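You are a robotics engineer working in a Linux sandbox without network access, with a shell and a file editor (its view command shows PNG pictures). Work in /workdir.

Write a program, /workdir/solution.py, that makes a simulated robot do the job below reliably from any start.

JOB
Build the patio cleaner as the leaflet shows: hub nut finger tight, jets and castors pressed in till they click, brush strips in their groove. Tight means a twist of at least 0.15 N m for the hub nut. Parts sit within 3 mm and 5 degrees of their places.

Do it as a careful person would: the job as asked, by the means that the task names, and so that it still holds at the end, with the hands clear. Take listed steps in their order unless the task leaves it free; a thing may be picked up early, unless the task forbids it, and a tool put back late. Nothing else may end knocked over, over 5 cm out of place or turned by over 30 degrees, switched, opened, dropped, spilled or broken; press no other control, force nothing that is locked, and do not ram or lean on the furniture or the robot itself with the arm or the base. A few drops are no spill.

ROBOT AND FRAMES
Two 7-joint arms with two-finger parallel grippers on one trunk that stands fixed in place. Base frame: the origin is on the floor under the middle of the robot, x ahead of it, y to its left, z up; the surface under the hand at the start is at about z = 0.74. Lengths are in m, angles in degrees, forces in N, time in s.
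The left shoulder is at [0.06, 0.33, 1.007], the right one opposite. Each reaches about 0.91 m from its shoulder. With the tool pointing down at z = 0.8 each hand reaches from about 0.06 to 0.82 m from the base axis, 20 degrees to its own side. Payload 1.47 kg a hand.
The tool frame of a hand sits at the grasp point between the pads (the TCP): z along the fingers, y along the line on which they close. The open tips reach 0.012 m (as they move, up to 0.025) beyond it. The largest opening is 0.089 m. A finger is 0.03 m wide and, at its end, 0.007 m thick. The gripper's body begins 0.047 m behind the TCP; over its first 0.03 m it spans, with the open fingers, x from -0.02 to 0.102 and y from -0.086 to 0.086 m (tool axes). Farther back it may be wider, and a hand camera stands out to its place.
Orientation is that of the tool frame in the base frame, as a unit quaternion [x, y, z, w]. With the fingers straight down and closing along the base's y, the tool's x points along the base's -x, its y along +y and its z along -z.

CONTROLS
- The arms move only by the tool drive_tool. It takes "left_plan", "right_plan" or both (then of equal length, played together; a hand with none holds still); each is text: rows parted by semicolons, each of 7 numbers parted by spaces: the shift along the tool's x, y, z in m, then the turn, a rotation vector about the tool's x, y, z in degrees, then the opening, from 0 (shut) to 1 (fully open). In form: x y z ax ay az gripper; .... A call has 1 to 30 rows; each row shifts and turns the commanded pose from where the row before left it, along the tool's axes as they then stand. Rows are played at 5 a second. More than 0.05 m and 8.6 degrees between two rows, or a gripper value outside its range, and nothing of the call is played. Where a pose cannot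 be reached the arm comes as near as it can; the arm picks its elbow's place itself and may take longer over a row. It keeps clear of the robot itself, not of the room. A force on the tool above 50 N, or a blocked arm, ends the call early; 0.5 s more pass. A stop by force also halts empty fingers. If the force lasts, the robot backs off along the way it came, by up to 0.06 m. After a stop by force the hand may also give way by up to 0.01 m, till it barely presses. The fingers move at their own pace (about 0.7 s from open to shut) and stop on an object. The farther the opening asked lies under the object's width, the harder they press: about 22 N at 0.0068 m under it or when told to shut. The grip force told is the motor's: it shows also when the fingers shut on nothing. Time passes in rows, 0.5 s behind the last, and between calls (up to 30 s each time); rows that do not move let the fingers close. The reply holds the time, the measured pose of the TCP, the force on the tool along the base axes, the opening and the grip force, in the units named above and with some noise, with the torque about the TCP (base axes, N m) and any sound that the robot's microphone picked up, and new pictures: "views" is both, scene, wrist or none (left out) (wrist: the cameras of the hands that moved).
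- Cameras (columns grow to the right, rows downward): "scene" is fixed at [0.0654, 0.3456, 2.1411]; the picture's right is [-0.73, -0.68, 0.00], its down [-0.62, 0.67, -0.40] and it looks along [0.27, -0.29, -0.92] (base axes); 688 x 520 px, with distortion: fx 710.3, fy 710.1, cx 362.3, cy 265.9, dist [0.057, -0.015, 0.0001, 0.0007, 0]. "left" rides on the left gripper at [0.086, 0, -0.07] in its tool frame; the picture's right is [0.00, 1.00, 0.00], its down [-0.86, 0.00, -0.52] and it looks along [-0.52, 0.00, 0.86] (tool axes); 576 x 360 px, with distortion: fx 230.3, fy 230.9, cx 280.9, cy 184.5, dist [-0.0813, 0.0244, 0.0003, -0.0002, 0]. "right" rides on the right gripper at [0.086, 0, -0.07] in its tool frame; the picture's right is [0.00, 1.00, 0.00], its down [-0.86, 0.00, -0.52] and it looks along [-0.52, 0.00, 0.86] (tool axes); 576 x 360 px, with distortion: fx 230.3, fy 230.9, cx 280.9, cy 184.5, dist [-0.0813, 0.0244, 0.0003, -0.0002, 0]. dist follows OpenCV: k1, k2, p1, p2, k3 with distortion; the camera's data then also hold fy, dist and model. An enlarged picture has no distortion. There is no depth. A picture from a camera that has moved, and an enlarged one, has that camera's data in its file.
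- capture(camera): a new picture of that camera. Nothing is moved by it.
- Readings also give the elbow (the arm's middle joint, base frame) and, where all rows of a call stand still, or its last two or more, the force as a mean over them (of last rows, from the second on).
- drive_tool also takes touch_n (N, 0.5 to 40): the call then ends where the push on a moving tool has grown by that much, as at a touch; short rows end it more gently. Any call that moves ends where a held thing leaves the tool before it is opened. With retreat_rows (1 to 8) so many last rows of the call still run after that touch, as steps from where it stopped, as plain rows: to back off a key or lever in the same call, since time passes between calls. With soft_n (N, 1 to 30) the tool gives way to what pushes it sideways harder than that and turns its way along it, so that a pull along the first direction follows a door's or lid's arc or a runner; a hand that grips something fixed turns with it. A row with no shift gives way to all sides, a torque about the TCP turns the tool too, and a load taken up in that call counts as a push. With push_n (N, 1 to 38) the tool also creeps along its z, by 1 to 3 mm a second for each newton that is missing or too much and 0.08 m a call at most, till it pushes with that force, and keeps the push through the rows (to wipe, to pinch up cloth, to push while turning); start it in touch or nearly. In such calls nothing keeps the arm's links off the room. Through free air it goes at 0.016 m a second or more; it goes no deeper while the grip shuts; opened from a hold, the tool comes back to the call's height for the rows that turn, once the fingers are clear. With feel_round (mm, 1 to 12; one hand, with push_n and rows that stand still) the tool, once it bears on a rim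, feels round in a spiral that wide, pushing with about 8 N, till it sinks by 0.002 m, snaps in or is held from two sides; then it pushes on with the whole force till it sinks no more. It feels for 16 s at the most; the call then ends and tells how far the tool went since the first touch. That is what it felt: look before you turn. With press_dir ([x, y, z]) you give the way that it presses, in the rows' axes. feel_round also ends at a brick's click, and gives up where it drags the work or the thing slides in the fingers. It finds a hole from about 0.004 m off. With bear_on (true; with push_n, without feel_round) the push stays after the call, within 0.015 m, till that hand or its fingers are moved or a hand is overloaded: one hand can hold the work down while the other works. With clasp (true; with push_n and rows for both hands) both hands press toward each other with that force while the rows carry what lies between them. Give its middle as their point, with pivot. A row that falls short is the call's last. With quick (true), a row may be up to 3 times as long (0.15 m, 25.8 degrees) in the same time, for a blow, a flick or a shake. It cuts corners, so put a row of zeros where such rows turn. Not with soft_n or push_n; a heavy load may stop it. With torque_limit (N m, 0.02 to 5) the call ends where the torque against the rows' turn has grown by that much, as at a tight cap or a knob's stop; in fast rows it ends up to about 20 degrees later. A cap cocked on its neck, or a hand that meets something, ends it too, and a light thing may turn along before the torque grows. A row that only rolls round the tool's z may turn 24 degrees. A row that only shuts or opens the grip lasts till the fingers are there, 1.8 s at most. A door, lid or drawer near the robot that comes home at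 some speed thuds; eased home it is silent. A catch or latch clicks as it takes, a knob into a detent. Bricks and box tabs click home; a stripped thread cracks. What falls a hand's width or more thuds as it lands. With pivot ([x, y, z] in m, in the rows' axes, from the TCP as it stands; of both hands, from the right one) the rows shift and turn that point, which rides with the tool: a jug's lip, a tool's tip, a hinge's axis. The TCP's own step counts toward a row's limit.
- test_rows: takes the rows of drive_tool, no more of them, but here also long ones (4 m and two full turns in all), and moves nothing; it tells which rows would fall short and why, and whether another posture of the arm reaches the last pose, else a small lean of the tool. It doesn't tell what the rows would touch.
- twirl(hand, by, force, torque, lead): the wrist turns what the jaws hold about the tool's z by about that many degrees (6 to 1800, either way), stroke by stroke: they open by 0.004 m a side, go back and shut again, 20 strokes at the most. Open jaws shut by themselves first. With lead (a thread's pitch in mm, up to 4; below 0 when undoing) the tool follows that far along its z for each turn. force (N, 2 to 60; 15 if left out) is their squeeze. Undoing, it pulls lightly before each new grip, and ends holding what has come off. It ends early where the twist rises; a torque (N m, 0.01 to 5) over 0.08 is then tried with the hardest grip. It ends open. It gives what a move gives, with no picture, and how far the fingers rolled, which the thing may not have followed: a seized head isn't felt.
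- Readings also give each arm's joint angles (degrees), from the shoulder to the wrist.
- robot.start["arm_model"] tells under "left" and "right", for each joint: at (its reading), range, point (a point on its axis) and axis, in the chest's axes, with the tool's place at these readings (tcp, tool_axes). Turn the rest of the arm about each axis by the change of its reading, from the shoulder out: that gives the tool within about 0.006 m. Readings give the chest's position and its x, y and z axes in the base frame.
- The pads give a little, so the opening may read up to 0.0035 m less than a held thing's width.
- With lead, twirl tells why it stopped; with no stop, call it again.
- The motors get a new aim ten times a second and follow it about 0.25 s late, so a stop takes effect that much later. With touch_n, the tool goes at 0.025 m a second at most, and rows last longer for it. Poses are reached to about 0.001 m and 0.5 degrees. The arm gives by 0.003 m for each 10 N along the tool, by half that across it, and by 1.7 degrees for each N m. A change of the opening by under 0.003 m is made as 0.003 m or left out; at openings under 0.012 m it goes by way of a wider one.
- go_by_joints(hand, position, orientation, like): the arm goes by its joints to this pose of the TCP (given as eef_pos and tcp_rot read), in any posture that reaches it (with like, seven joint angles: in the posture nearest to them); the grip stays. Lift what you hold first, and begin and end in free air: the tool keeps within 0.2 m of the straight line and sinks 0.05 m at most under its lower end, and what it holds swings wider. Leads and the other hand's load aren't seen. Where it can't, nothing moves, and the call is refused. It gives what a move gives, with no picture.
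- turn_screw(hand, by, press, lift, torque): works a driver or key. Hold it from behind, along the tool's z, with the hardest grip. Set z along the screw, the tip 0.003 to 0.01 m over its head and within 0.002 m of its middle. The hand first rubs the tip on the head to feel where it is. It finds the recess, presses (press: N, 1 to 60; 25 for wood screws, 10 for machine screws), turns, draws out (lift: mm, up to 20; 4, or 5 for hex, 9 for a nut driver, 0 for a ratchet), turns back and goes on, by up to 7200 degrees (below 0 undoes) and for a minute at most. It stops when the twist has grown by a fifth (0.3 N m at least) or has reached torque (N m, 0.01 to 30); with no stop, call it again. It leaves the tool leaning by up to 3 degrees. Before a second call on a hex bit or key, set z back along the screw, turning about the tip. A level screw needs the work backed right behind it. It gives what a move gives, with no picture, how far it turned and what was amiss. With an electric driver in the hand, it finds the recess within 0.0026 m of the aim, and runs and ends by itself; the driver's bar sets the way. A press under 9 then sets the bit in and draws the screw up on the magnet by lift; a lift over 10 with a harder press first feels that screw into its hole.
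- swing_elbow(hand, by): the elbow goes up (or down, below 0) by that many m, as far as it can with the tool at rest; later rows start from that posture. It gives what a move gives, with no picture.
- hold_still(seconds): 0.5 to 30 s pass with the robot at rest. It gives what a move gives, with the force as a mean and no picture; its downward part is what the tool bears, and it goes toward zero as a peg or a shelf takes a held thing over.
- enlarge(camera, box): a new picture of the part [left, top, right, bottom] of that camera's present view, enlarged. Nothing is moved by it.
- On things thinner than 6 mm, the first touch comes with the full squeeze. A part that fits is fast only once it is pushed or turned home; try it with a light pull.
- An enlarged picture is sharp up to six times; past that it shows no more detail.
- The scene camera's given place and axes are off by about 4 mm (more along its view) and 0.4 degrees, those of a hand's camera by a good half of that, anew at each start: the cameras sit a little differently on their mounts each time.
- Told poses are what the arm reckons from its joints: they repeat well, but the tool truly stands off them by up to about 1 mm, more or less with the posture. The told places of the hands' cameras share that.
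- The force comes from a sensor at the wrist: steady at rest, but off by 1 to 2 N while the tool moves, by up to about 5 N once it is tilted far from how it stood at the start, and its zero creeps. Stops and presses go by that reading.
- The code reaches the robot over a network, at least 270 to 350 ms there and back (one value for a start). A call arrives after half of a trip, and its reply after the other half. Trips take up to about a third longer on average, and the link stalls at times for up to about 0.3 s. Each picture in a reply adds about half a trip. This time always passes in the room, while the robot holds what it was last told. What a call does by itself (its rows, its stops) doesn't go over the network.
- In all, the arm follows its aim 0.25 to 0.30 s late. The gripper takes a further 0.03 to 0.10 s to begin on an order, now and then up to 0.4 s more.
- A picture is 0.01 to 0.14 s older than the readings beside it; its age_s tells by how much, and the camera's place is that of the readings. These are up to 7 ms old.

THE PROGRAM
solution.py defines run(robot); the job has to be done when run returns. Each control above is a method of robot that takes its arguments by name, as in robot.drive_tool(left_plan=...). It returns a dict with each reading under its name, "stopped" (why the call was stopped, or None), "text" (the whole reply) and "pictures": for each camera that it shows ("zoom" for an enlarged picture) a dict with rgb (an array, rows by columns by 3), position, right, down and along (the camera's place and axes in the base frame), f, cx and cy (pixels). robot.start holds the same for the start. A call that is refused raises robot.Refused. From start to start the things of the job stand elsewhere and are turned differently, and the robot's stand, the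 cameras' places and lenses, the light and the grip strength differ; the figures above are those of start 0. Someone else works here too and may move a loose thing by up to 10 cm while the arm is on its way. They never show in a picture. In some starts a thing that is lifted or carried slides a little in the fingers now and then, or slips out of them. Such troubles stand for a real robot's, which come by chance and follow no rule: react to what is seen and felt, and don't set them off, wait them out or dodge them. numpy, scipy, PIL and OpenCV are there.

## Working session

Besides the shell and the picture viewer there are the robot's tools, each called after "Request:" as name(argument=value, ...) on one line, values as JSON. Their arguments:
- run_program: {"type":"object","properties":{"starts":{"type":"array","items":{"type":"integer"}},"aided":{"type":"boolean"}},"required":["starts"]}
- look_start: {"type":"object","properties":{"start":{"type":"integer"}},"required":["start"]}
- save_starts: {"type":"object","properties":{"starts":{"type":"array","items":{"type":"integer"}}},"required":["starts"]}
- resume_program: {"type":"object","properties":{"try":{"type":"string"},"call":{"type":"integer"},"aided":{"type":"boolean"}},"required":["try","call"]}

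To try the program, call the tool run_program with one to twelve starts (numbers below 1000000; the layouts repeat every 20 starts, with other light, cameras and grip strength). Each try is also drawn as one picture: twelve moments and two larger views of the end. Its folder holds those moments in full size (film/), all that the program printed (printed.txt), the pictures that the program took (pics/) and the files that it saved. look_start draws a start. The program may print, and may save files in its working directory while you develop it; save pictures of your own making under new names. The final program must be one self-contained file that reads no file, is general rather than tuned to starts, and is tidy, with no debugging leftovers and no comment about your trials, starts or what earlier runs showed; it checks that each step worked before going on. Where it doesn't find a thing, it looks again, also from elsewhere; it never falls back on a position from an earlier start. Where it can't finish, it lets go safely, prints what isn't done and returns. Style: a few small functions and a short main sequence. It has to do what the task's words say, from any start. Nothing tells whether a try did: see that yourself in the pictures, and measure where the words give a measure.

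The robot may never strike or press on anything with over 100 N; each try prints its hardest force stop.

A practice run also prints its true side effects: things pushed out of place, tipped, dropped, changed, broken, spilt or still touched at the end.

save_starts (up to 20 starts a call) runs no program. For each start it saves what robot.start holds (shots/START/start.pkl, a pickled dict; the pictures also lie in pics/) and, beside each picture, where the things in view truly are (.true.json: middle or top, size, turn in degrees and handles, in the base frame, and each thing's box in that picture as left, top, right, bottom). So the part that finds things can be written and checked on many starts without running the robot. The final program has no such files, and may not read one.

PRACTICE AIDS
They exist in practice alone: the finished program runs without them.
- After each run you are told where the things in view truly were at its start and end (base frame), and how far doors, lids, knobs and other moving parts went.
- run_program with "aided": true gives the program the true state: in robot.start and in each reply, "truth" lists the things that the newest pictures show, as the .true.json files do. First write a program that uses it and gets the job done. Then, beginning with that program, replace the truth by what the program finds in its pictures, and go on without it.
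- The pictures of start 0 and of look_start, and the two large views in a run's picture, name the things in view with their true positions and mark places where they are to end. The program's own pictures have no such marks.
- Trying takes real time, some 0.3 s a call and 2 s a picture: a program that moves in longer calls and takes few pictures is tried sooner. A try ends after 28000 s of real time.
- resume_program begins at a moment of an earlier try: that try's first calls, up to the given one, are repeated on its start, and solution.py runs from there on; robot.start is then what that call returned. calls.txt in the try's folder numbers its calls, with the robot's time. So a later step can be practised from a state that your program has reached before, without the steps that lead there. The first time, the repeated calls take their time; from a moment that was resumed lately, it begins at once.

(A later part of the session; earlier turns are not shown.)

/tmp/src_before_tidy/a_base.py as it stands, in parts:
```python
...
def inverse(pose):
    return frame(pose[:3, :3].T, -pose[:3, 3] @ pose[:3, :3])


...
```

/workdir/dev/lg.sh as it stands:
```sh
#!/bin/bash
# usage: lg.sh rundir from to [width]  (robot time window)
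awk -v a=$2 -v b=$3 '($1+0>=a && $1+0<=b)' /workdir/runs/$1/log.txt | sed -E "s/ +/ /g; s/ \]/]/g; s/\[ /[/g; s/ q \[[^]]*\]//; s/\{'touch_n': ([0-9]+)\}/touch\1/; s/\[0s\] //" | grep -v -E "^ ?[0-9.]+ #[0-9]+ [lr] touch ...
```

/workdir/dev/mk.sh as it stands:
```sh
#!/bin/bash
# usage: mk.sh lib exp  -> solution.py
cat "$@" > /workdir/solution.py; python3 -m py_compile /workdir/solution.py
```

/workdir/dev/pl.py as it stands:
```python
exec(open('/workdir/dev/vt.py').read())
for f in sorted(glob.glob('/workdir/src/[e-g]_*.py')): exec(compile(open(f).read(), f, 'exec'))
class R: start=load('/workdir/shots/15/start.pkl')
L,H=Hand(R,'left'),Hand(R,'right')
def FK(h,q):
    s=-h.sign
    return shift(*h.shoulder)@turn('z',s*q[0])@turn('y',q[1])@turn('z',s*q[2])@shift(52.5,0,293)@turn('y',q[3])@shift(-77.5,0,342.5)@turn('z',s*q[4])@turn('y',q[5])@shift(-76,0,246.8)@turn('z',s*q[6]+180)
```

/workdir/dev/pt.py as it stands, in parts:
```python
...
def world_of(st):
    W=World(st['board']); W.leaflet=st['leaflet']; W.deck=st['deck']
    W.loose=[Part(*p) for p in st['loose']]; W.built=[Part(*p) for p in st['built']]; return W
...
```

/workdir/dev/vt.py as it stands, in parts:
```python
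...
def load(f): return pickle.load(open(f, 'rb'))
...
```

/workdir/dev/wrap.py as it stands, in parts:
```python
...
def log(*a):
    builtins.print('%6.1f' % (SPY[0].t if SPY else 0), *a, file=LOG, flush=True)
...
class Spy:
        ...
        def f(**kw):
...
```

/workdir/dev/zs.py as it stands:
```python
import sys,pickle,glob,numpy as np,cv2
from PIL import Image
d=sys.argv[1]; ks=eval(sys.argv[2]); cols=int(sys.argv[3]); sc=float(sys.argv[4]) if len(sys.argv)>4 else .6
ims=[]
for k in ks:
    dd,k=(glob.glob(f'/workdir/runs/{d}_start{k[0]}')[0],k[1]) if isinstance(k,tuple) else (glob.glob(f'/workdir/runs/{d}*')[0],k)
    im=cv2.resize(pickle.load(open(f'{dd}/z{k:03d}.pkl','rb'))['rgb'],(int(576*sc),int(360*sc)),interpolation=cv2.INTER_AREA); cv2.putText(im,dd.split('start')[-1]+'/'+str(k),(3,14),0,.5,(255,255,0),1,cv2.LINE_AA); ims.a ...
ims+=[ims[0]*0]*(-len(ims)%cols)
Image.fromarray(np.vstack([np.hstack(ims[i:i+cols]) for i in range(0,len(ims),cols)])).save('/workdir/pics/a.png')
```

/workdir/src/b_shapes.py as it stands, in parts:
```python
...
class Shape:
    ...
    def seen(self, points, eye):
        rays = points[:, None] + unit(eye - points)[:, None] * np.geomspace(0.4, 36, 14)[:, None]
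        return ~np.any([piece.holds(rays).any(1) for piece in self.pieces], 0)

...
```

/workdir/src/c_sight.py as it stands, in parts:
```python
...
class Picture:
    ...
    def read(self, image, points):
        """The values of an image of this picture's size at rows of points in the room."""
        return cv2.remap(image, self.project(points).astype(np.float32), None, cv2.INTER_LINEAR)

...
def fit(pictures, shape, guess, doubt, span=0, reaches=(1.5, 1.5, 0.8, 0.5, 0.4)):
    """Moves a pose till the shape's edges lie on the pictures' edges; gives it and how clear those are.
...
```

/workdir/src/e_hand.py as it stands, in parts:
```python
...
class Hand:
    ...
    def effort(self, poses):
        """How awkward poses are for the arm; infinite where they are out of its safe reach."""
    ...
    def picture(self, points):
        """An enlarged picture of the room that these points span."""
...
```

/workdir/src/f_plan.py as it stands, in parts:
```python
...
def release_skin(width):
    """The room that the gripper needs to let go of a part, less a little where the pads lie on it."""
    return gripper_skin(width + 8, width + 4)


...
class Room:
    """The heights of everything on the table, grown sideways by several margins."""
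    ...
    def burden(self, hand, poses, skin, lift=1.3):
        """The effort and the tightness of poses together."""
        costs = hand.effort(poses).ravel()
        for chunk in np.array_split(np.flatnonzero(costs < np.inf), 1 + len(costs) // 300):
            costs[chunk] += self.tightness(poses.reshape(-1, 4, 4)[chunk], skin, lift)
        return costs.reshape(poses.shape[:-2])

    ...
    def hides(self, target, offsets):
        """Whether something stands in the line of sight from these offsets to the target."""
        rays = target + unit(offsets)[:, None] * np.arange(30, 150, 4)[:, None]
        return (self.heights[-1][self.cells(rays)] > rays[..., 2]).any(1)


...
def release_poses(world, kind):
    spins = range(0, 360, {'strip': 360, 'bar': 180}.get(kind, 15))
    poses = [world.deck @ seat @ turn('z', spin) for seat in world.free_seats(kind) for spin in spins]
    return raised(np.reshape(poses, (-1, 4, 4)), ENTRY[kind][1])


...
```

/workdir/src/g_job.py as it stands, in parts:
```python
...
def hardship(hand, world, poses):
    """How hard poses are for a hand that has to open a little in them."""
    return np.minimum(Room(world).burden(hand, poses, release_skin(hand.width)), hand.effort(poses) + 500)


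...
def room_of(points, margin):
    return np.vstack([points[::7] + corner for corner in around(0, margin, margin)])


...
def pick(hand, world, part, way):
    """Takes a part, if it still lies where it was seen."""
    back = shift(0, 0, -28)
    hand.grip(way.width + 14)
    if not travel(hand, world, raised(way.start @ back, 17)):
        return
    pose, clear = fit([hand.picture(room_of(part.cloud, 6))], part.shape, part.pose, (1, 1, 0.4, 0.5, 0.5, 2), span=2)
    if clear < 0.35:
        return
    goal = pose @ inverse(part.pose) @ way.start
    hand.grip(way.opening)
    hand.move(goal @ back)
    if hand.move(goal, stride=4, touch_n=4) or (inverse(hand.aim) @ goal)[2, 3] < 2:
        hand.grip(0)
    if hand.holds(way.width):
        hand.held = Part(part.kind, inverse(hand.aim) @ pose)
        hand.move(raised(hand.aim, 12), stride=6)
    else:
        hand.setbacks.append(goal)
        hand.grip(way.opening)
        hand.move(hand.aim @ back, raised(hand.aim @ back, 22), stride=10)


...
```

```bash
cd /workdir && dev/lg.sh 033_start42 730 1010 190 | grep -v -E "follow_deck|scan z"
```

```text
 738.2 look_at_seat z75 #258 [5s] jet [448 31 798] err [-0.3 -1.5 -0.] tilt 0/0 yaw 42.6/-53.0 q0.73 off [-0.2 -0.3 0.2] ['bar 89.7']
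 738.2 install z75 #258 [8s] ======== jet True
 752.9 inspect z77 #262 [1s] jet [562 -310 759] err [-0.6 -1.1 0.1] tilt 93/93 yaw 10.1/-155.0 q0.69
 752.9 choose_way z77 #263 [2s] c30.0 r [565 -325 781] lean 0 cam+0 roll -81 w18+6 in hand [-10. -0. 22.] RELAY r [376 -353 781] lean 0 cam-0 roll 64
 766.1 #269 r touch4 [565.8 -324.4 785.] w24.8 F [-0.1 -0.4 0.3] ['touched']
 768.2 pick z78 #270 FAILED w24.8 fit q0.81 d [0.3 0.2 -0.1 -0.1 -0. 0.1]
 792.4 inspect z82 #279 [1s] jet [562 -310 759] err [-0.5 -1.2 0.2] tilt 93/93 yaw 9.5/-155.0 q0.64
 792.4 choose_way z82 #280 [2s] c37.7 r [563 -316 778] lean 0 cam-0 roll 98 w18+4 in hand [0. -0. 19.5] RELAY r [297 -452 769] lean 0 cam+0 roll -93
 807.8 #286 r touch4 [564.7 -314.3 784.6] w21.6 F [-0.2 -0.4 0.4] ['touched']
 809.9 pick z83 #287 FAILED w21.6 fit q0.75 d [0.7 0.6 0. -0. -0. 0.7]
 834.1 inspect z87 #296 [1s] jet [563 -310 759] err [-0.5 -1.3 -0.] tilt 93/93 yaw 9.9/-155.0 q0.68
 834.1 choose_way z87 #297 [2s] c35.5 r [568 -310 778] lean 3 cam+0 roll 8 w24+10 in hand [-5. 5.6 19.4] RELAY r [328 -271 779] lean 3 cam-0 roll 108
 850.1 pick z88 #305 ok w23.5 fit q0.67 d [-0.2 0.4 0.3 0.4 0.1 -0.5]
 860.0 #307 r touch3 [329.6 -270.9 778.8] w23.1 F [0.5 -0.5 0.3] ['touched']
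 865.0 lay_down z88 #310 jet [330. -276.5 759.] tilt 93 r [331 -270 859] lean 3 cam-0 roll 108
 876.0 inspect z90 #315 [1s] jet [331 -276 759] err [-0.1 -0.4 0.1] tilt 93/93 yaw 118.8/-46.0 q0.61
 883.5 choose_way z90 #318 [2s] c24.3 l [343 -270 779] lean 50 cam+50 roll -86 w18+10 in hand [-10. -0. 19.5]
 900.8 pick z92 #324 FAILED w31.9 fit q0.18 d [-0.6 0.2 0. 0. -0. 0.7]
 942.4 inspect z96 #340 [1s] jet [379 -357 759] err [-1.1 -0.8 0.1] tilt 93/93 yaw -134.1/45.0 q0.67
 942.4 choose_way z96 #341 [2s] c27.9 r [367 -345 780] lean 40 cam+40 roll -41 w18+10 in hand [-5. 0. 24.]
 969.2 pick z98 #351 ok w17.2 fit q0.69 d [-0.3 0.2 -0. 0. 0. 0.1]
 975.3 measure_held z99 #353 jet [439 -135 824] err [-0.4 -0.7 -0.9] tilt 2/2 yaw 161.3/7.0 q0.72 slide [0.4 0.1 -0.8 -0. 2.3 0.1]
 975.3 line_up z99 #353 LOST
1002.0 lay_down z99 #364 [1s] jet [327.6 403.2 749.] tilt 93 r [344 375 845] lean 38 cam+38 roll 52
```

```bash
cd /workdir && python3 dev/zs.py 033 "[(51,56),(42,77),(42,78),(42,83),(42,92),(42,90)]" 3 0.6
```

```text
(no output)
```

View /workdir/pics/a.png

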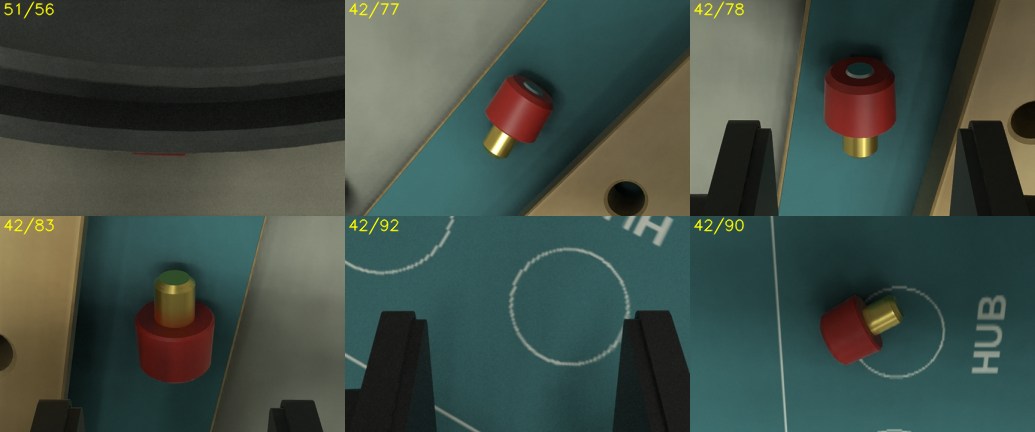

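```bash
cd /workdir && python3 - <<'EOF'
p='src/g_job.py'; s=open(p).read()
old="""    pose, clear = fit([hand.picture(room_of(part.cloud, 6))], part.shape, part.pose, (1, 1, 0.4, 0.5, 0.5, 2), span=2)
    if clear < 0.35:
        return
    goal = pose @ inverse(part.pose) @ way.start
"""
new="""    picture = hand.picture(room_of(part.cloud, 6))
    pose, clear = fit([picture], part.shape, part.pose, (1, 1, 0.4, 0.5, 0.5, 2), span=2)
    if clear < 0.35 and not Room(world).hides(part.middle, picture.eye[None] - part.middle):
        return
    pose = part.pose if clear < 0.35 else pose
    goal = pose @ inverse(part.pose) @ way.start
"""
assert old in s
s=s.replace(old,new).replace('"""Takes a part, if it still lies where it was seen."""','"""Takes a part, unless a last look shows that it no longer lies where it was seen."""')
open(p,'w').write(s)
EOF
dev/lg.sh 033_start53 560 1030 200 | grep -v -E "follow_deck|scan z"; dev/lg.sh 033_start53 1500 1700 200 | grep -v -E "scan z"
```

```text
 566.6 look_at_seat z55 #177 [5s] nut [493 1 804] err [0.1 -0.8 0.] tilt 1/0 yaw -7.4/-84.0 q0.61 off [0.3 0.1 0.7] []
 566.6 install z55 #177 [8s] ======== nut True
 580.5 inspect z57 #181 [1s] jet [502 -147 759] err [0.2 -1. 0.1] tilt 93/93 yaw 36.7/24.0 q0.59
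 580.5 choose_way z57 #182 [2s] c24.8 r [511 -158 779] lean 50 cam+50 roll 106 w18+10 in hand [-10. 0. 19.5]
 607.6 pick z59 #192 ok w17.6 fit q0.68 d [0.5 0.1 -0.1 -0.1 -0.1 1.7]
 612.8 measure_held z60 #194 jet [481 -80 823] err [-0.7 1.2 -0.1] tilt 1/1 yaw 67.8/150.0 q0.72 slide [0.6 0.5 -1. -0.3 -1.6 0.4]
 612.8 line_up z60 #194 LOST
 631.2 lay_down z60 #200 jet [605. 228.1 759.] tilt 93 r [605 193 848] lean 52 cam+52 roll 47
 657.3 inspect z62 #211 [1s] jet [606 227 761] err [1.2 -0. 1.6] tilt 93/93 yaw -0.5/-14.0 q0.62
 657.3 choose_way z62 #212 [2s] c16.8 l [606 211 780] lean 40 cam+40 roll 102 w18+10 in hand [-5. -0. 22.]
 685.7 pick z64 #223 ok w17.2 fit q0.67 d [0.4 -0.1 -0.2 -0.1 -0. 0.9]
 691.0 measure_held z65 #225 jet [504 82 824] err [0.9 -0.4 0.7] tilt 2/1 yaw -22.1/58.0 q0.68 slide [-1.1 0.2 1.4 -0.1 2. 0.2]
 691.0 line_up z65 #225 LOST
 719.7 lay_down z65 #233 [1s] jet [381.7 -183.7 759.] tilt 93 l [398 -156 856] lean 38 cam+38 roll -65
 739.0 inspect z67 #240 [1s] jet [380 -184 759] err [-0.2 -0.5 -0.2] tilt 93/93 yaw 149.6/136.0 q0.65
 749.9 choose_way z67 #243 [3s] c22.4 l [388 -170 780] lean 40 cam+40 roll -64 w18+10 in hand [-5. 0. 24.]
 778.1 pick z69 #257 ok w17.2 fit q0.64 d [2.3 0.7 -0. -0.1 0.1 0.3]
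 785.2 measure_held z70 #259 jet [505 83 824] err [1.6 -1.2 1.4] tilt 1/1 yaw -21.9/59.0 q0.68 slide [-0. 0.3 0.3 0.2 1.5 -0.4]
 785.2 line_up z70 #259 LOST
 807.2 lay_down z70 #266 [1s] jet [343.5 -272.5 759.] tilt 93 l [373 -256 856] lean 38 cam+38 roll -89
 834.8 inspect z72 #277 [1s] jet [343 -272 759] err [-1. 0.3 -0.1] tilt 93/93 yaw 119.2/105.0 q0.55
 843.9 choose_way z72 #280 [2s] c17.9 l [358 -263 777] lean 60 cam+60 roll -87 w18+10 in hand [-10. -0. 19.5]
 878.5 pick z74 #296 ok w17.6 fit q0.71 d [1.9 -0.3 -0.1 -0.1 0.1 0.5]
 890.0 measure_held z75 #302 jet [503 85 824] err [1.3 3.3 0.1] tilt 4/1 yaw 173.0/-110.0 q0.73 slide [-1.4 0.3 1.3 -0.3 3.6 0.4]
 895.6 measure_held z76 #304 jet [505 84 823] err [4.3 0.7 0.2] tilt 1/3 yaw 97.9/175.0 q0.73 slide [-0.5 -0. 0.4 0. 0.2 -0.]
 895.6 line_up z76 #304 [1s] l [483 81 818] lean 36 cam-36 roll -143
 899.7 lower_in z76 #306 True off [0. 0. 0.]
 918.5 #314 l {'push_n': 14} [503.7 84.5 816.] w0.0 F [-0.2 0.1 14.2] []
 919.7 press_home z76 #315 False
 936.9 look_at_seat z80 #326 [5s] jet [506 83 799] err [-59.6 54.6 35.7] tilt 3/93 yaw 81.1/32.0 q0.32 off [-1.2 -0.4 0.5] ['bar 88.4']
 965.2 inspect z84 #334 [1s] jet [567 28 765] err [1. -0.4 1.9] tilt 93/93 yaw 42.3/32.0 q0.62
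 965.2 choose_way z84 #335 [1s] c48.6 l [563 23 788] lean 10 cam-10 roll 74 w24+6 in hand [10. 5.5 21.9] RELAY l [344 95 783] lean 10 cam-10 roll -20
 982.5 pick z85 #343 ok w23.1 fit q0.50 d [0.4 0.2 -0.1 -0.1 -0.1 1.2]
 997.3 lay_down z85 #348 [1s] jet [349.2 91.1 759.] tilt 93 l [345 91 862] lean 10 cam-10 roll -20
1009.7 inspect z87 #353 [1s] jet [347 88 760] err [1.2 -1.5 1.] tilt 93/93 yaw -59.7/-66.0 q0.64
1009.7 choose_way z87 #354 [4s] c17.3 l [338 83 781] lean 40 cam-40 roll -108 w18+10 in hand [10. -0. 19.5]
1505.3 inspect z130 #572 [2s] castor [385 -268 762] err [-0.6 -0.3 -0.5] tilt 90/90 yaw -30.5/150.0 q0.58
1505.3 choose_way z130 #573 [3s] c15.7 r [379 -280 781] lean 40 cam-40 roll -129 w26+10 in hand [5. -0. 19.4]
1525.1 pick z131 #581 ok w25.5 fit q0.66 d [-0.7 0.1 0.4 0.4 -0.2 0.]
1540.6 measure_held z132 #588 castor [413 110 831] err [0.6 -0.5 1.] tilt 1/1 yaw -142.8/-43.0 q0.78 slide [0.6 0.3 -0.5 0.2 -0.7 0.5]
1540.6 follow_deck z133 #589 False deck [494 2 780] err [0.9 -1.1 1.1] tilt 0/0 yaw -7.4/-98.0
1546.2 follow_deck z134 #591 [3s] True deck [492 2 779] err [-0.7 -0.6 -0.2] tilt 0/0 yaw -7.6/-98.0
1558.6 measure_held z135 #594 castor [576 -107 823] err [-1.5 0.5 1.] tilt 1/4 yaw 37.2/138.0 q0.76 slide [-2.4 0. 3.9 0.1 0.9 0.1]
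1558.6 follow_deck z136 #595 False deck [492 2 779] err [-0.7 -0.6 -0.2] tilt 0/0 yaw -7.6/-98.0
1566.0 follow_deck z137 #597 [3s] True deck [492 2 779] err [-1. -0.6 0.1] tilt 0/0 yaw -7.7/-98.0
1573.9 measure_held z138 #599 castor [574 -106 827] err [0.3 -0.7 0.7] tilt 0/3 yaw -172.5/-72.0 q0.78 slide [-0.3 -0. 0. 0. -0.1 0.]
1573.9 follow_deck z139 #600 True deck [492 2 779] err [-0.6 -0.8 0.] tilt 0/0 yaw -7.6/-98.0
1573.9 line_up z139 #600 [9s] r [577 -125 820] lean 50 cam+50 roll 75
1579.5 lower_in z139 #602 True off [0. 0. 0.]
1593.5 #608 r touch3 [575.5 -105.8 844.9] w0.0 F [0.6 0. 0.9] ['touched']
1595.8 #609 r {'push_n': 14} [576.7 -105.1 844.] w0.0 F [-1.2 -0.6 15.1] []
1598.2 #610 r {'push_n': 19} [576.4 -106. 843.4] w0.0 F [-4.5 -1.9 20.3] ['heard: snap']
1599.4 press_home z139 #611 True
1616.6 follow_deck z143 #622 [5s] True deck [492 2 779] err [-0.1 -0.7 -0.1] tilt 0/0 yaw -6.7/-97.0
1616.6 look_at_seat z143 #622 [6s] castor [576 -105 798] err [-0.6 -0.6 -0.9] tilt 1/0 yaw -51.7/-72.0 q0.57 off [0.1 -0.2 0.2] []
1616.6 install z143 #622 [25s] ======== castor True
1631.0 inspect z145 #626 [1s] castor [656 -181 752] err [-0.3 -0.8 -1.1] tilt 90/90 yaw 167.0/-13.0 q0.51
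1631.0 choose_way z145 #627 [1s] c32.8 r [656 -181 771] lean 30 cam-30 roll -117 w26+4 in hand [5. 0. 19.4] RELAY r [382 -319 782] lean 30 cam-30 roll -122
1645.8 #633 r touch4 [655.7 -182.1 774.1] w29.3 F [0.1 0.2 0.5] ['touched']
1647.8 pick z146 #634 FAILED w29.3 fit q0.72 d [-0.2 0.3 0.1 0. -0. 1.3]
1671.8 inspect z150 #643 [2s] castor [656 -181 753] err [-0. -0.9 -0.4] tilt 90/90 yaw 167.2/-13.0 q0.57
1671.8 choose_way z150 #644 [2s] c34.6 r [656 -179 775] lean 20 cam+20 roll 63 w26+4 in hand [-5. -0. 21.9] RELAY r [420 -317 785] lean 20 cam+20 roll 58
1693.3 pick z151 #653 ok w25.5 fit q0.58 d [0.7 0.2 0.1 -0.1 0. 0.2]
```

```bash
cd /workdir && cat > dev/l1.py <<'EOF'
exec(open('/workdir/dev/pt.py').read().split("if __name__")[0])
import re
for d in sorted(glob.glob('/workdir/runs/033_start*')+glob.glob('/workdir/runs/025_start*')):
    Ls=open(d+'/log.txt').read().split('\n'); side=None
    for i,l in enumerate(Ls):
        m=re.search(r'choose_way.*\] c[\d.]+ ([lr]) ',l)
        if m: side=m[1]; cost=l.split('] c')[1].split()[0]
        m=re.search(r'inspect z(\d+)',l)
        if m: ins=int(m[1])-1
        m=re.search(r'line_up z(\d+) .*LOST',l)
        if m and 'SHORT' not in Ls[i-1]:
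            hs=[f for f in glob.glob(d+'/held*.pkl') if int(f[-7:-4])<=int(m[1])]; f=max(hs)
            if int(f[-7:-4])<ins: print(d[14:],l[:40],'before measure'); continue
            h=load(f); W=world_of(load(d+'/insp%03d.pkl'%ins)); hand=L if side=='l' else H
            W.loose=[p for p in W.loose if p.kind!=h['kind']]
            room=Room(W); out=[]
            for pose in (h['guess'],h['pose']):
                ends=release_poses(W,h['kind'])@inverse(pose)
                out.append([round(float(room.burden(hand,ends,release_skin(h['width']),lift).min()),1) for lift in (1.3,0,-1,-2)])
            print(d[14:],l[:7],h['kind'],cost,out,'effort',hand.effort(ends).min().round(1))
EOF
OMP_NUM_THREADS=1 python3 dev/l1.py
```

```text
025_start25 1388.2  castor 20.0 [[9.5, 9.5, 9.5, 9.5], [inf, 9.7, 9.7, 9.7]] effort 9.7
025_start26  191.8  bearing 7.1 [[2.4, 1.9, 1.9, 1.9], [inf, 1.9, 1.9, 1.9]] effort 1.9
025_start35 1289.4  castor 34.4 [[18.4, 18.4, 18.4, 18.4], [inf, 19.3, 19.3, 19.3]] effort 15.9
033_start41  193.4  bearing 8.4 [[1.2, 0.4, 0.4, 0.4], [inf, 0.5, 0.5, 0.5]] effort 0.5
033_start42  975.3  jet 27.9 [[9.4, 9.4, 7.9, 7.9], [inf, inf, inf, 13.5]] effort 6.4
033_start53  612.8  jet 24.8 [[11.7, 11.7, 11.7, 6.7], [inf, inf, 6.4, 6.4]] effort 4.3
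033_start53  691.0  jet 16.8 [[8.5, 8.5, 8.5, 7.0], [inf, inf, inf, 7.9]] effort 6.7
033_start53  785.2  jet 22.4 [[8.6, 7.1, 7.1, 7.1], [inf, 8.8, 7.3, 7.3]] effort 6.6
033_start54 1236.8  castor 26.4 [[11.7, 11.2, 11.2, 11.2], [inf, 12.2, 12.2, 11.7]] effort 11.3
033_start59 1492.6  castor 17.9 [[18.2, 17.7, 14.3, 14.3], [18.2, 17.7, 14.4, 14.4]] effort 14.4
```

```bash
cd /workdir && python3 - <<'EOF'
p='src/g_job.py'; s=open(p).read()
old='''    """How hard poses are for a hand that has to open a little in them."""
    return np.minimum(Room(world).burden(hand, poses, release_skin(hand.width)), hand.effort(poses) + 500)
'''
new='''    """How hard poses are for a hand that has to open a little in them; at a pinch it may graze things."""
    room, skin = Room(world), release_skin(hand.width)
    clear, grazing = room.burden(hand, poses, skin), room.burden(hand, poses, skin, -1.7)
    return np.min([clear, grazing + 15, hand.effort(poses) + 500], 0)
'''
assert old in s
open(p,'w').write(s.replace(old,new))
EOF
grep -H calibrate runs/033_start*/log.txt | sed -E 's/ +/ /g; s/runs.033_start//; s/.log.txt//; s/ tilt.*//' | cut -c1-120;  dev/lg.sh 033_start59 1400 1540 200 | grep -v -E "scan z"; dev/lg.sh 033_start59 1760 1930 200 | grep -v -E "scan z|follow_deck"
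```

```text
40: 27.4 calibrate z4 #9 [0s] [-1.5 1.1 1.7 -0.1 -0.2 -0. ] deck [546 -50 779] err [0.7 0.3 0. ]
40: 110.1 calibrate z14 #37 [0s] [ 0. 0.6 -2.6 -0. -0.1 -0. ] deck [545 -48 779] err [-0.1 1.5 -0. ]
41: 27.1 calibrate z4 #9 [0s] [-2.2 0.8 0.9 -0.1 -0.1 -0. ] deck [445 0 779] err [ 0.3 -0.3 0. ]
41: 118.0 calibrate z14 #37 [0s] [-0.5 -0.7 -1.1 0.1 -0.1 0. ] deck [444 0 779] err [-1. 0.2 0. ]
42: 28.1 calibrate z4 #9 [1s] [-2.7 -0.7 4.4 0.1 -0.1 0. ] deck [444 -49 779] err [-1.1 0.5 0. ]
42: 112.2 calibrate z13 #39 [0s] [-0.5 -0.5 1.1 -0. -0. 0. ] deck [444 -51 779] err [-0.5 -0.7 0.1]
43: 26.9 calibrate z4 #9 [0s] [-2.1 0.6 -0.4 -0.1 -0.2 -0. ] deck [596 1 779] err [0.5 1. 0. ]
43: 114.3 calibrate z14 #37 [0s] [-1.8 -1.6 4.4 0.1 -0. 0. ] deck [595 0 779] err [ 0.1 -0. 0. ]
44: 27.4 calibrate z4 #9 [1s] [ 0.1 0.2 -1.1 -0.1 -0. 0. ] deck [495 99 779] err [-0. -0.6 0. ]
44: 115.3 calibrate z14 #33 [0s] [ 2.9 2.2 -5.9 -0.1 0.1 -0. ] deck [496 100 779] err [ 1. -0.3 -0. ]
45: 28.1 calibrate z4 #9 [0s] [ 1.3 0.6 -3.1 -0.1 -0. 0. ] deck [596 -49 779] err [0.7 0.9 0. ]
45: 123.1 calibrate z14 #41 [0s] [-1.9 -2.9 2.2 0.2 -0.1 0.1] deck [595 -50 779] err [ 0. -0.1 0. ]
47: 33.1 calibrate z4 #13 [0s] [-1.1 0.2 -0.3 -0. -0.1 -0. ] deck [545 50 779] err [ 0.1 -0.1 0. ]
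47: 119.1 calibrate z14 #41 [0s] [-0.9 -0.6 -2.3 0. -0.1 0. ] deck [545 50 779] err [-0.2 -0.4 0. ]
48: 27.4 calibrate z4 #9 [0s] [ 0.9 1.7 2.2 -0.1 0.2 -0. ] deck [ 494 -100 779] err [-0.8 -0.3 0. ]
48: 88.1 calibrate z11 #30 [0s] [-1. -0.1 -0.8 0. -0.1 -0. ] deck [ 495 -100 779] err [-0.1 0.2 0.1]
51: 27.9 calibrate z4 #9 [0s] [-0.5 -1.3 -0.5 0.1 -0. -0. ] deck [545 0 779] err [-0.2 0.4 0. ]
51: 113.3 calibrate z14 #37 [0s] [-2.2 -1.4 1.9 0.1 -0.2 0. ] deck [545 0 779] err [ 0.2 -0. 0.1]
53: 28.2 calibrate z4 #9 [0s] [ 1.1 0.4 4.2 -0.1 0.2 0. ] deck [496 -1 779] err [ 1.2 -0.5 0.1]
53: 121.4 calibrate z14 #37 [0s] [ 3.5 0.2 -0.3 -0.1 0.3 0. ] deck [494 0 779] err [-0.6 -0. 0.1]
54: 28.1 calibrate z4 #9 [0s] [-0.1 0.1 -1.1 0. -0.1 -0. ] deck [495 50 779] err [-0.1 -0. -0. ]
54: 111.9 calibrate z14 #35 [0s] [-2. 0.2 4.4 0. -0.1 -0. ] deck [495 50 779] err [ 0.3 -0.1 -0. ]
59: 27.1 calibrate z4 #9 [0s] [ 1. 1.3 -0.8 -0. 0.1 -0. ] deck [495 0 779] err [0.2 0.3 0. ]
59: 123.7 calibrate z14 #37 [0s] [-3. 2.5 0.7 -0.2 -0.2 -0.1] deck [495 1 779] err [0.2 1. 0. ]
1403.0 follow_deck z128 #545 [4s] True deck [496 1 779] err [0.8 0.1 0.3] tilt 0/0 yaw -0.8/-91.0
1426.1 pick z129 #554 ok w25.5 fit q0.62 d [0.3 -1.1 0. -0. 0. -0.1]
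1428.7 #555 l {} [434. -149.8 859.2] w0.0 F [-1.4 -0.1 0.9] ['heard: thud', 'stopped in row 9 (left hand): the held thing left the tool; the commanded pose is now the measured one']
1428.7 travel z129 #555 SHORT l [597 112 844] lean 40 cam-40 roll 97 miss [-163.4 -261.5 14.8 -63.9 -89.6 -129.3]
1428.7 line_up z129 #555 LOST
1459.6 inspect z133 #566 [2s] castor [383 -131 763] err [-0.2 1.3 -1.] tilt 90/90 yaw 41.7/41.0 q0.61
1459.6 choose_way z133 #567 [2s] c17.9 r [397 -147 780] lean 20 cam-20 roll -77 w26+10 in hand [-10. -0. 21.9]
1478.5 pick z134 #575 ok w25.5 fit q0.63 d [-0.2 0.2 0.4 0.2 0.2 -0.1]
1486.9 measure_held z135 #578 castor [593 97 829] err [-1.2 1.6 0.1] tilt 1/0 yaw 59.2/92.0 q0.73 slide [0.3 -0.1 -0.8 0. -1.1 0.]
1486.9 follow_deck z136 #579 True deck [495 2 780] err [-0.4 1.3 0.6] tilt 0/0 yaw -0.7/-91.0
1492.6 measure_held z137 #582 castor [592 97 829] err [-0.9 1.3 -0.1] tilt 0/1 yaw 44.4/77.0 q0.74 slide [0. 0. -0. -0. -0. -0.1]
1492.6 follow_deck z138 #583 True deck [495 2 780] err [-0. 1.5 0.6] tilt 0/0 yaw -0.8/-91.0
1492.6 line_up z138 #583 [2s] LOST
1505.2 #585 r touch3 [390. -299.7 780.8] w25.5 F [0.2 -0.3 0.6] ['touched']
1510.0 lay_down z138 #588 castor [376.3 -322.9 762.6] tilt 90 r [394 -293 859] lean 19 cam-19 roll 53
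1519.7 inspect z140 #593 [1s] castor [379 -318 763] err [-0.6 1.2 -0.2] tilt 90/90 yaw 149.7/150.0 q0.62
1531.7 choose_way z140 #597 [2s] c13.1 l [388 -303 779] lean 50 cam+50 roll -58 w26+10 in hand [-5. 0. 19.4]
1537.2 follow_deck z141 #599 [3s] True deck [496 1 779] err [1. 0. 0.1] tilt 0/0 yaw -0.7/-91.0
1776.6 pick z168 #714 ok w8.0 fit q0.53 d [0.5 -0.8 -0. 0.1 -0.1 0.1]
1779.7 measure_held z169 #716 strip [397 1 822] err [1.3 -1.7 11.9] tilt 0/3 yaw 84.9/89.0 q0.39 slide [0. 0.1 -0.1 0.2 -0. 4.2]
1779.7 line_up z170 #717 [1s] l [386 3 822] lean 0 cam+0 roll -42
1784.2 #719 l touch6 [385.2 0.9 833.2] w7.2 F [-1.2 -1.8 0.3] ['touched']
1784.2 lower_strip z170 #719 False off [-0.3 -1.6 11.4]
1792.9 measure_held z171 #726 strip [398 4 823] err [0.7 -1.8 7.9] tilt 1/2 yaw 92.5/94.0 q0.31 slide [0.7 -0. -0.1 0.3 -0.2 -2.2]
1792.9 line_up z172 #727 [1s] l [385 7 826] lean 1 cam+0 roll -44
1797.3 #729 l touch6 [385. 5.3 840.] w7.2 F [-2.7 0.9 0.8] ['touched']
1797.3 lower_strip z172 #729 False off [-0.1 -1.5 14.2]
1801.0 measure_held z173 #732 strip [397 8 823] err [0.1 -0.1 0.2] tilt 1/2 yaw 91.8/91.0 q0.34 slide [-0.4 0.1 0.3 0.3 -0.2 -2.2]
1801.0 line_up z174 #733 [1s] l [385 7 833] lean 1 cam+1 roll -46
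1805.9 #735 l touch6 [384.6 6.3 839.2] w7.2 F [-2.9 1. 0.7] ['touched']
1808.8 #736 l {'push_n': 8} [384.5 5. 836.8] w7.2 F [-4.6 0.1 5.8] []
1825.9 #737 l {'push_n': 8, 'feel_round': 3} [384. 5.4 831.8] w7.2 F [0.9 -0.5 6.2] ['the left tool went since the first touch: [-0.0005, 0.0003, -0.0047]']
1825.9 lower_strip z174 #737 True off [-1.3 -1.2 -1.]
1850.0 look_at_seat z178 #751 [7s] strip [396 5 799] err [-0.3 -0.2 -0.9] tilt 0/0 yaw 88.3/89.0 q0.58 off [-0.8 0.4 -0.2] []
1850.0 install z178 #751 [13s] ======== strip True
1867.4 inspect z180 #755 [2s] strip [446 240 766] err [0.1 0.1 -0.2] tilt 0/0 yaw -90.1/-90.0 q0.59
1867.4 choose_way z180 #756 c2.8 l [457 221 788] lean 0 cam-0 roll 95 w8+10 in hand [19.3 -1.7 16.7]
1882.6 pick z181 #764 ok w8.0 fit q0.65 d [-0.7 0.2 -0.1 -0.1 0.3 0.1]
1887.0 measure_held z182 #766 strip [492 -97 821] err [-1. -0.2 3.3] tilt 1/1 yaw 177.4/179.0 q0.40 slide [-0.4 0.4 0.9 0.4 -0.4 1.3]
1887.0 line_up z183 #767 [1s] l [473 -106 823] lean 0 cam+0 roll 37
1892.2 #769 l touch6 [473.1 -106. 828.3] w7.6 F [-2.8 1.7 1.7] ['touched']
1895.1 #770 l {'push_n': 8} [474.2 -106.6 828.] w8.0 F [-4.6 2.8 7.8] []
1895.1 lower_strip z183 #770 False off [0.8 -0.3 5.4]
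1903.9 measure_held z184 #777 strip [492 -95 817] err [0. 0.3 1.7] tilt 0/2 yaw -179.4/-179.0 q0.39 slide [1. -0.5 0.8 0. -0. -1.6]
1903.9 line_up z185 #778 [1s] l [472 -106 824] lean 0 cam+0 roll 35
1908.8 #780 l touch6 [472.5 -105.4 828.1] w7.6 F [-3.1 1.4 0.9] ['touched']
1911.5 #781 l {'push_n': 8} [472.9 -106.1 826.4] w7.6 F [-5.2 3.6 7.5] []
1928.5 #782 l {'push_n': 8, 'feel_round': 3} [473.9 -104.8 824.9] w7.6 F [-6.2 -1.9 10.1] ['the left tool went since the first touch: [0.0007, 0.0011, -0.0011]']
1928.5 lower_strip z185 #782 True off [1.5 1. 1.4]
```

```bash
cd /workdir && ls runs/033_start40 | grep -v -E "pkl$"; ls runs/033_start40/film | head -20; cat > dev/s2.py <<'EOF'
import glob,pickle,re,numpy as np
out=[]
for d in sorted(glob.glob('/workdir/runs/033_start*')+glob.glob('/workdir/runs/025_start*')):
    for l in open(d+'/log.txt'):
        m=re.search(r'look_at_seat z(\d+) #(\d+) \[\d+s\] strip .* off \[([^]]*)\]',l)
        if not m: continue
        T=pickle.load(open(d+'/z%03d.pkl'%int(m[1]),'rb'))['truth']
        dk=[t for t in T if 'deck' in t['name']]; C=np.array([t['centre'][:2] for t in T if 'castor' in t['name'] and t['centre'][2]>.79])*1000
        if not dk or len(C)<3: continue
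        c=C.mean(0) if len(C)==4 else np.array(dk[0]['centre'][:2])*1000
        yaw=np.mean((np.degrees(np.arctan2(*(C-c).T[::-1]))%90)-45)
        e=[]
        for t in T:
            v=np.array(t['centre'][:2])*1000-c
            if 'strip' in t['name'] and np.hypot(*v)<110: e.append(round(((np.degrees(np.arctan2(v[1],v[0]))-yaw+45)%90-45)*np.pi/180*99,1))
        last=(d[14:],[float(x) for x in e])
    out.append(last)
for o in out: print(o)
EOF
python3 dev/s2.py
```

```text
calls.txt
film
film.png
log.txt
pics
printed.txt
solution.py
00_0s.png
01_41s.png
02_98s.png
03_154s.png
04_220s.png
05_313s.png
06_596s.png
07_816s.png
08_1011s.png
09_1180s.png
10_1461s.png
11_1619s.png
('025_start22', [0.1, 0.1, 0.1, 0.1])
('025_start22', [0.1, 0.1, 0.1, 0.1])
('025_start25', [0.9, -1.1, 0.4, 0.4])
('025_start26', [0.1, 1.1, 0.3, 0.8])
('025_start29', [0.4, -0.1, 0.0, 0.1])
('025_start30', [0.1, 0.2, 0.1, 0.2])
('025_start32', [-0.0, -0.0, -0.0, -0.0])
('025_start35', [0.0, -1.0, -1.0, 0.0])
('025_start37', [-1.0, 0.0, -1.0, 0.0])
('025_start38', [-1.0, 0.0, -0.5, -0.5])
('025_start38', [-1.0, 0.0, -0.5, -0.5])
('025_start76', [-0.9, -0.1, 0.4, 0.1])
('033_start40', [-0.1, -0.4, -0.1, -0.9])
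('033_start41', [-0.1, -0.1, -0.6, 0.4])
('033_start42', [0.3, 0.3, 0.9, -0.2])
('033_start43', [0.0, -1.0, -0.4, -0.5])
('033_start44', [-0.0, -0.8, 0.5, 0.2])
('033_start45', [-1.0, 0.5, 0.5, 1.0])
('033_start47', [0.0, 0.5, 0.5, 0.0])
('033_start48', [1.0, -1.0, 0.5, 0.5])
('033_start51', [1.0, 0.0, 0.0, -1.0])
('033_start53', [0.0, -0.4, 0.0, 0.5])
('033_start54', [0.0, 0.0, 0.0, 0.0])
('033_start59', [0.0, 0.0, 0.1, 0.1])
```

```bash
cd /workdir && for s in 40 43 53 59; do grep -h "twirl" runs/033_start$s/log.txt | sed -E "s/ +/ /g; s/\{[^}]*\}//; s/ q \[[^]]*\]//" | cut -c1-330 | tail -3; echo; done; grep -h END runs/033_start*/log.txt | cut -c1-150; cat runs/033_start40/printed.txt | head -5
```

```text
 480.0 #168 r twirl  [546. -48.4 829.4] w40.8 F [ 0.3 0.6 -0.5] ['fingers rolled: 720.0', 'strokes: 6']
 528.7 #169 r twirl  [546. -47.4 825.7] w40.8 F [ 0.3 0.2 -0.4] ['fingers rolled: 673.0', 'strokes: 6', 'stopped: the twist at the wrist rose to the torque asked for']
 540.5 #170 r twirl  [545.9 -47.6 825.8] w42.0 F [ 0.4 0.4 -0.2] ['fingers rolled: 1.0', 'strokes: 2', 'stopped: the twist at the wrist rose to the torque asked for']

 857.6 #365 r twirl  [596.3 0.5 830.8] w40.7 F [ 0.4 0.2 -0.2] ['fingers rolled: 720.0', 'strokes: 6']
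 906.2 #366 r twirl  [596. 0.7 828.2] w40.7 F [ 0.6 0.4 -0.3] ['fingers rolled: 659.0', 'strokes: 6', 'stopped: the twist at the wrist rose to the torque asked for']
 917.9 #367 r twirl  [595.8 0.6 828.2] w42.0 F [ 0.4 0.5 -0.4] ['fingers rolled: 1.0', 'strokes: 2', 'stopped: the twist at the wrist rose to the torque asked for']

 484.1 #166 r twirl  [494.1 -0.6 829.8] w40.7 F [ 0.1 -0.2 -0.2] ['fingers rolled: 720.0', 'strokes: 5']
 540.9 #167 r twirl  [493.5 -0.9 828. ] w40.7 F [-0.1 -0.4 -0.1] ['fingers rolled: 672.0', 'strokes: 6', 'stopped: the twist at the wrist rose to the torque asked for']
 552.8 #168 r twirl  [493.5 -1. 827.8] w42.0 F [-0.6 -0.4 -0.1] ['fingers rolled: 1.0', 'strokes: 2', 'stopped: the twist at the wrist rose to the torque asked for']

 585.2 #189 r twirl  [494.8 0.6 828.6] w42.2 F [-0.4 0.5 0.3] ['fingers rolled: 720.0', 'strokes: 6']
 633.4 #190 r twirl  [494.7 -0.6 826.3] w42.2 F [-0.3 0. 0.2] ['fingers rolled: 673.0', 'strokes: 6', 'stopped: the twist at the wrist rose to the torque asked for']
 645.3 #191 r twirl  [494.4 0.3 826.3] w40.7 F [0.1 0.3 0.3] ['fingers rolled: 1.0', 'strokes: 2', 'stopped: the twist at the wrist rose to the torque asked for']

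1618.0 END 658 [('bar', [0.546, -0.051, 0.788], -93.0, 0)]
1655.1 END 668 [('bar', [0.445, -0.001, 0.788], -91.0, 0)]
1967.4 END 795 [('bar', [0.443, -0.05, 0.788], 88.0, 0)]
1990.6 END 855 [('bar', [0.596, 0.001, 0.788], -96.0, 0)]
1882.9 END 752 [('bar', [0.494, 0.103, 0.788], -35.0, 0)]
1690.4 END 695 [('bar', [0.595, -0.05, 0.788], -91.0, 0)]
1684.1 END 656 [('bar', [0.548, 0.05, 0.788], -92.0, 0)]
1783.2 END 717 [('bar', [0.496, -0.102, 0.788], 92.0, 0)]
1849.0 END 745 [('bar', [0.545, 0.0, 0.788], -92.0, 0)]
2076.2 END 822 [('bar', [0.493, 0.002, 0.788], -97.0, 0)]
1610.5 END 669 [('bar', [0.495, 0.047, 0.788], -88.0, 0)]
1970.2 END 803 [('bar', [0.496, 0.002, 0.788], -90.0, 0)]
```

```bash
cd /workdir && dev/mk.sh src/[a-g]_*.py dev/wrap.py dev/trace.py && awk 'length>120{print FILENAME": "FNR}' src/*.py; OMP_NUM_THREADS=1 python3 dev/p3.py 033_start51/insp054.pkl | cut -c1-250
```

```text
033_start51/insp054.pkl jet 1s c40 l lean10/-10 roll-145 w24+4 [10. -6. 22.] RELAY l lean10/-10 roll-7 | shove 0s c-3.6 az-60 far34 l lean0/+0 roll-35
```

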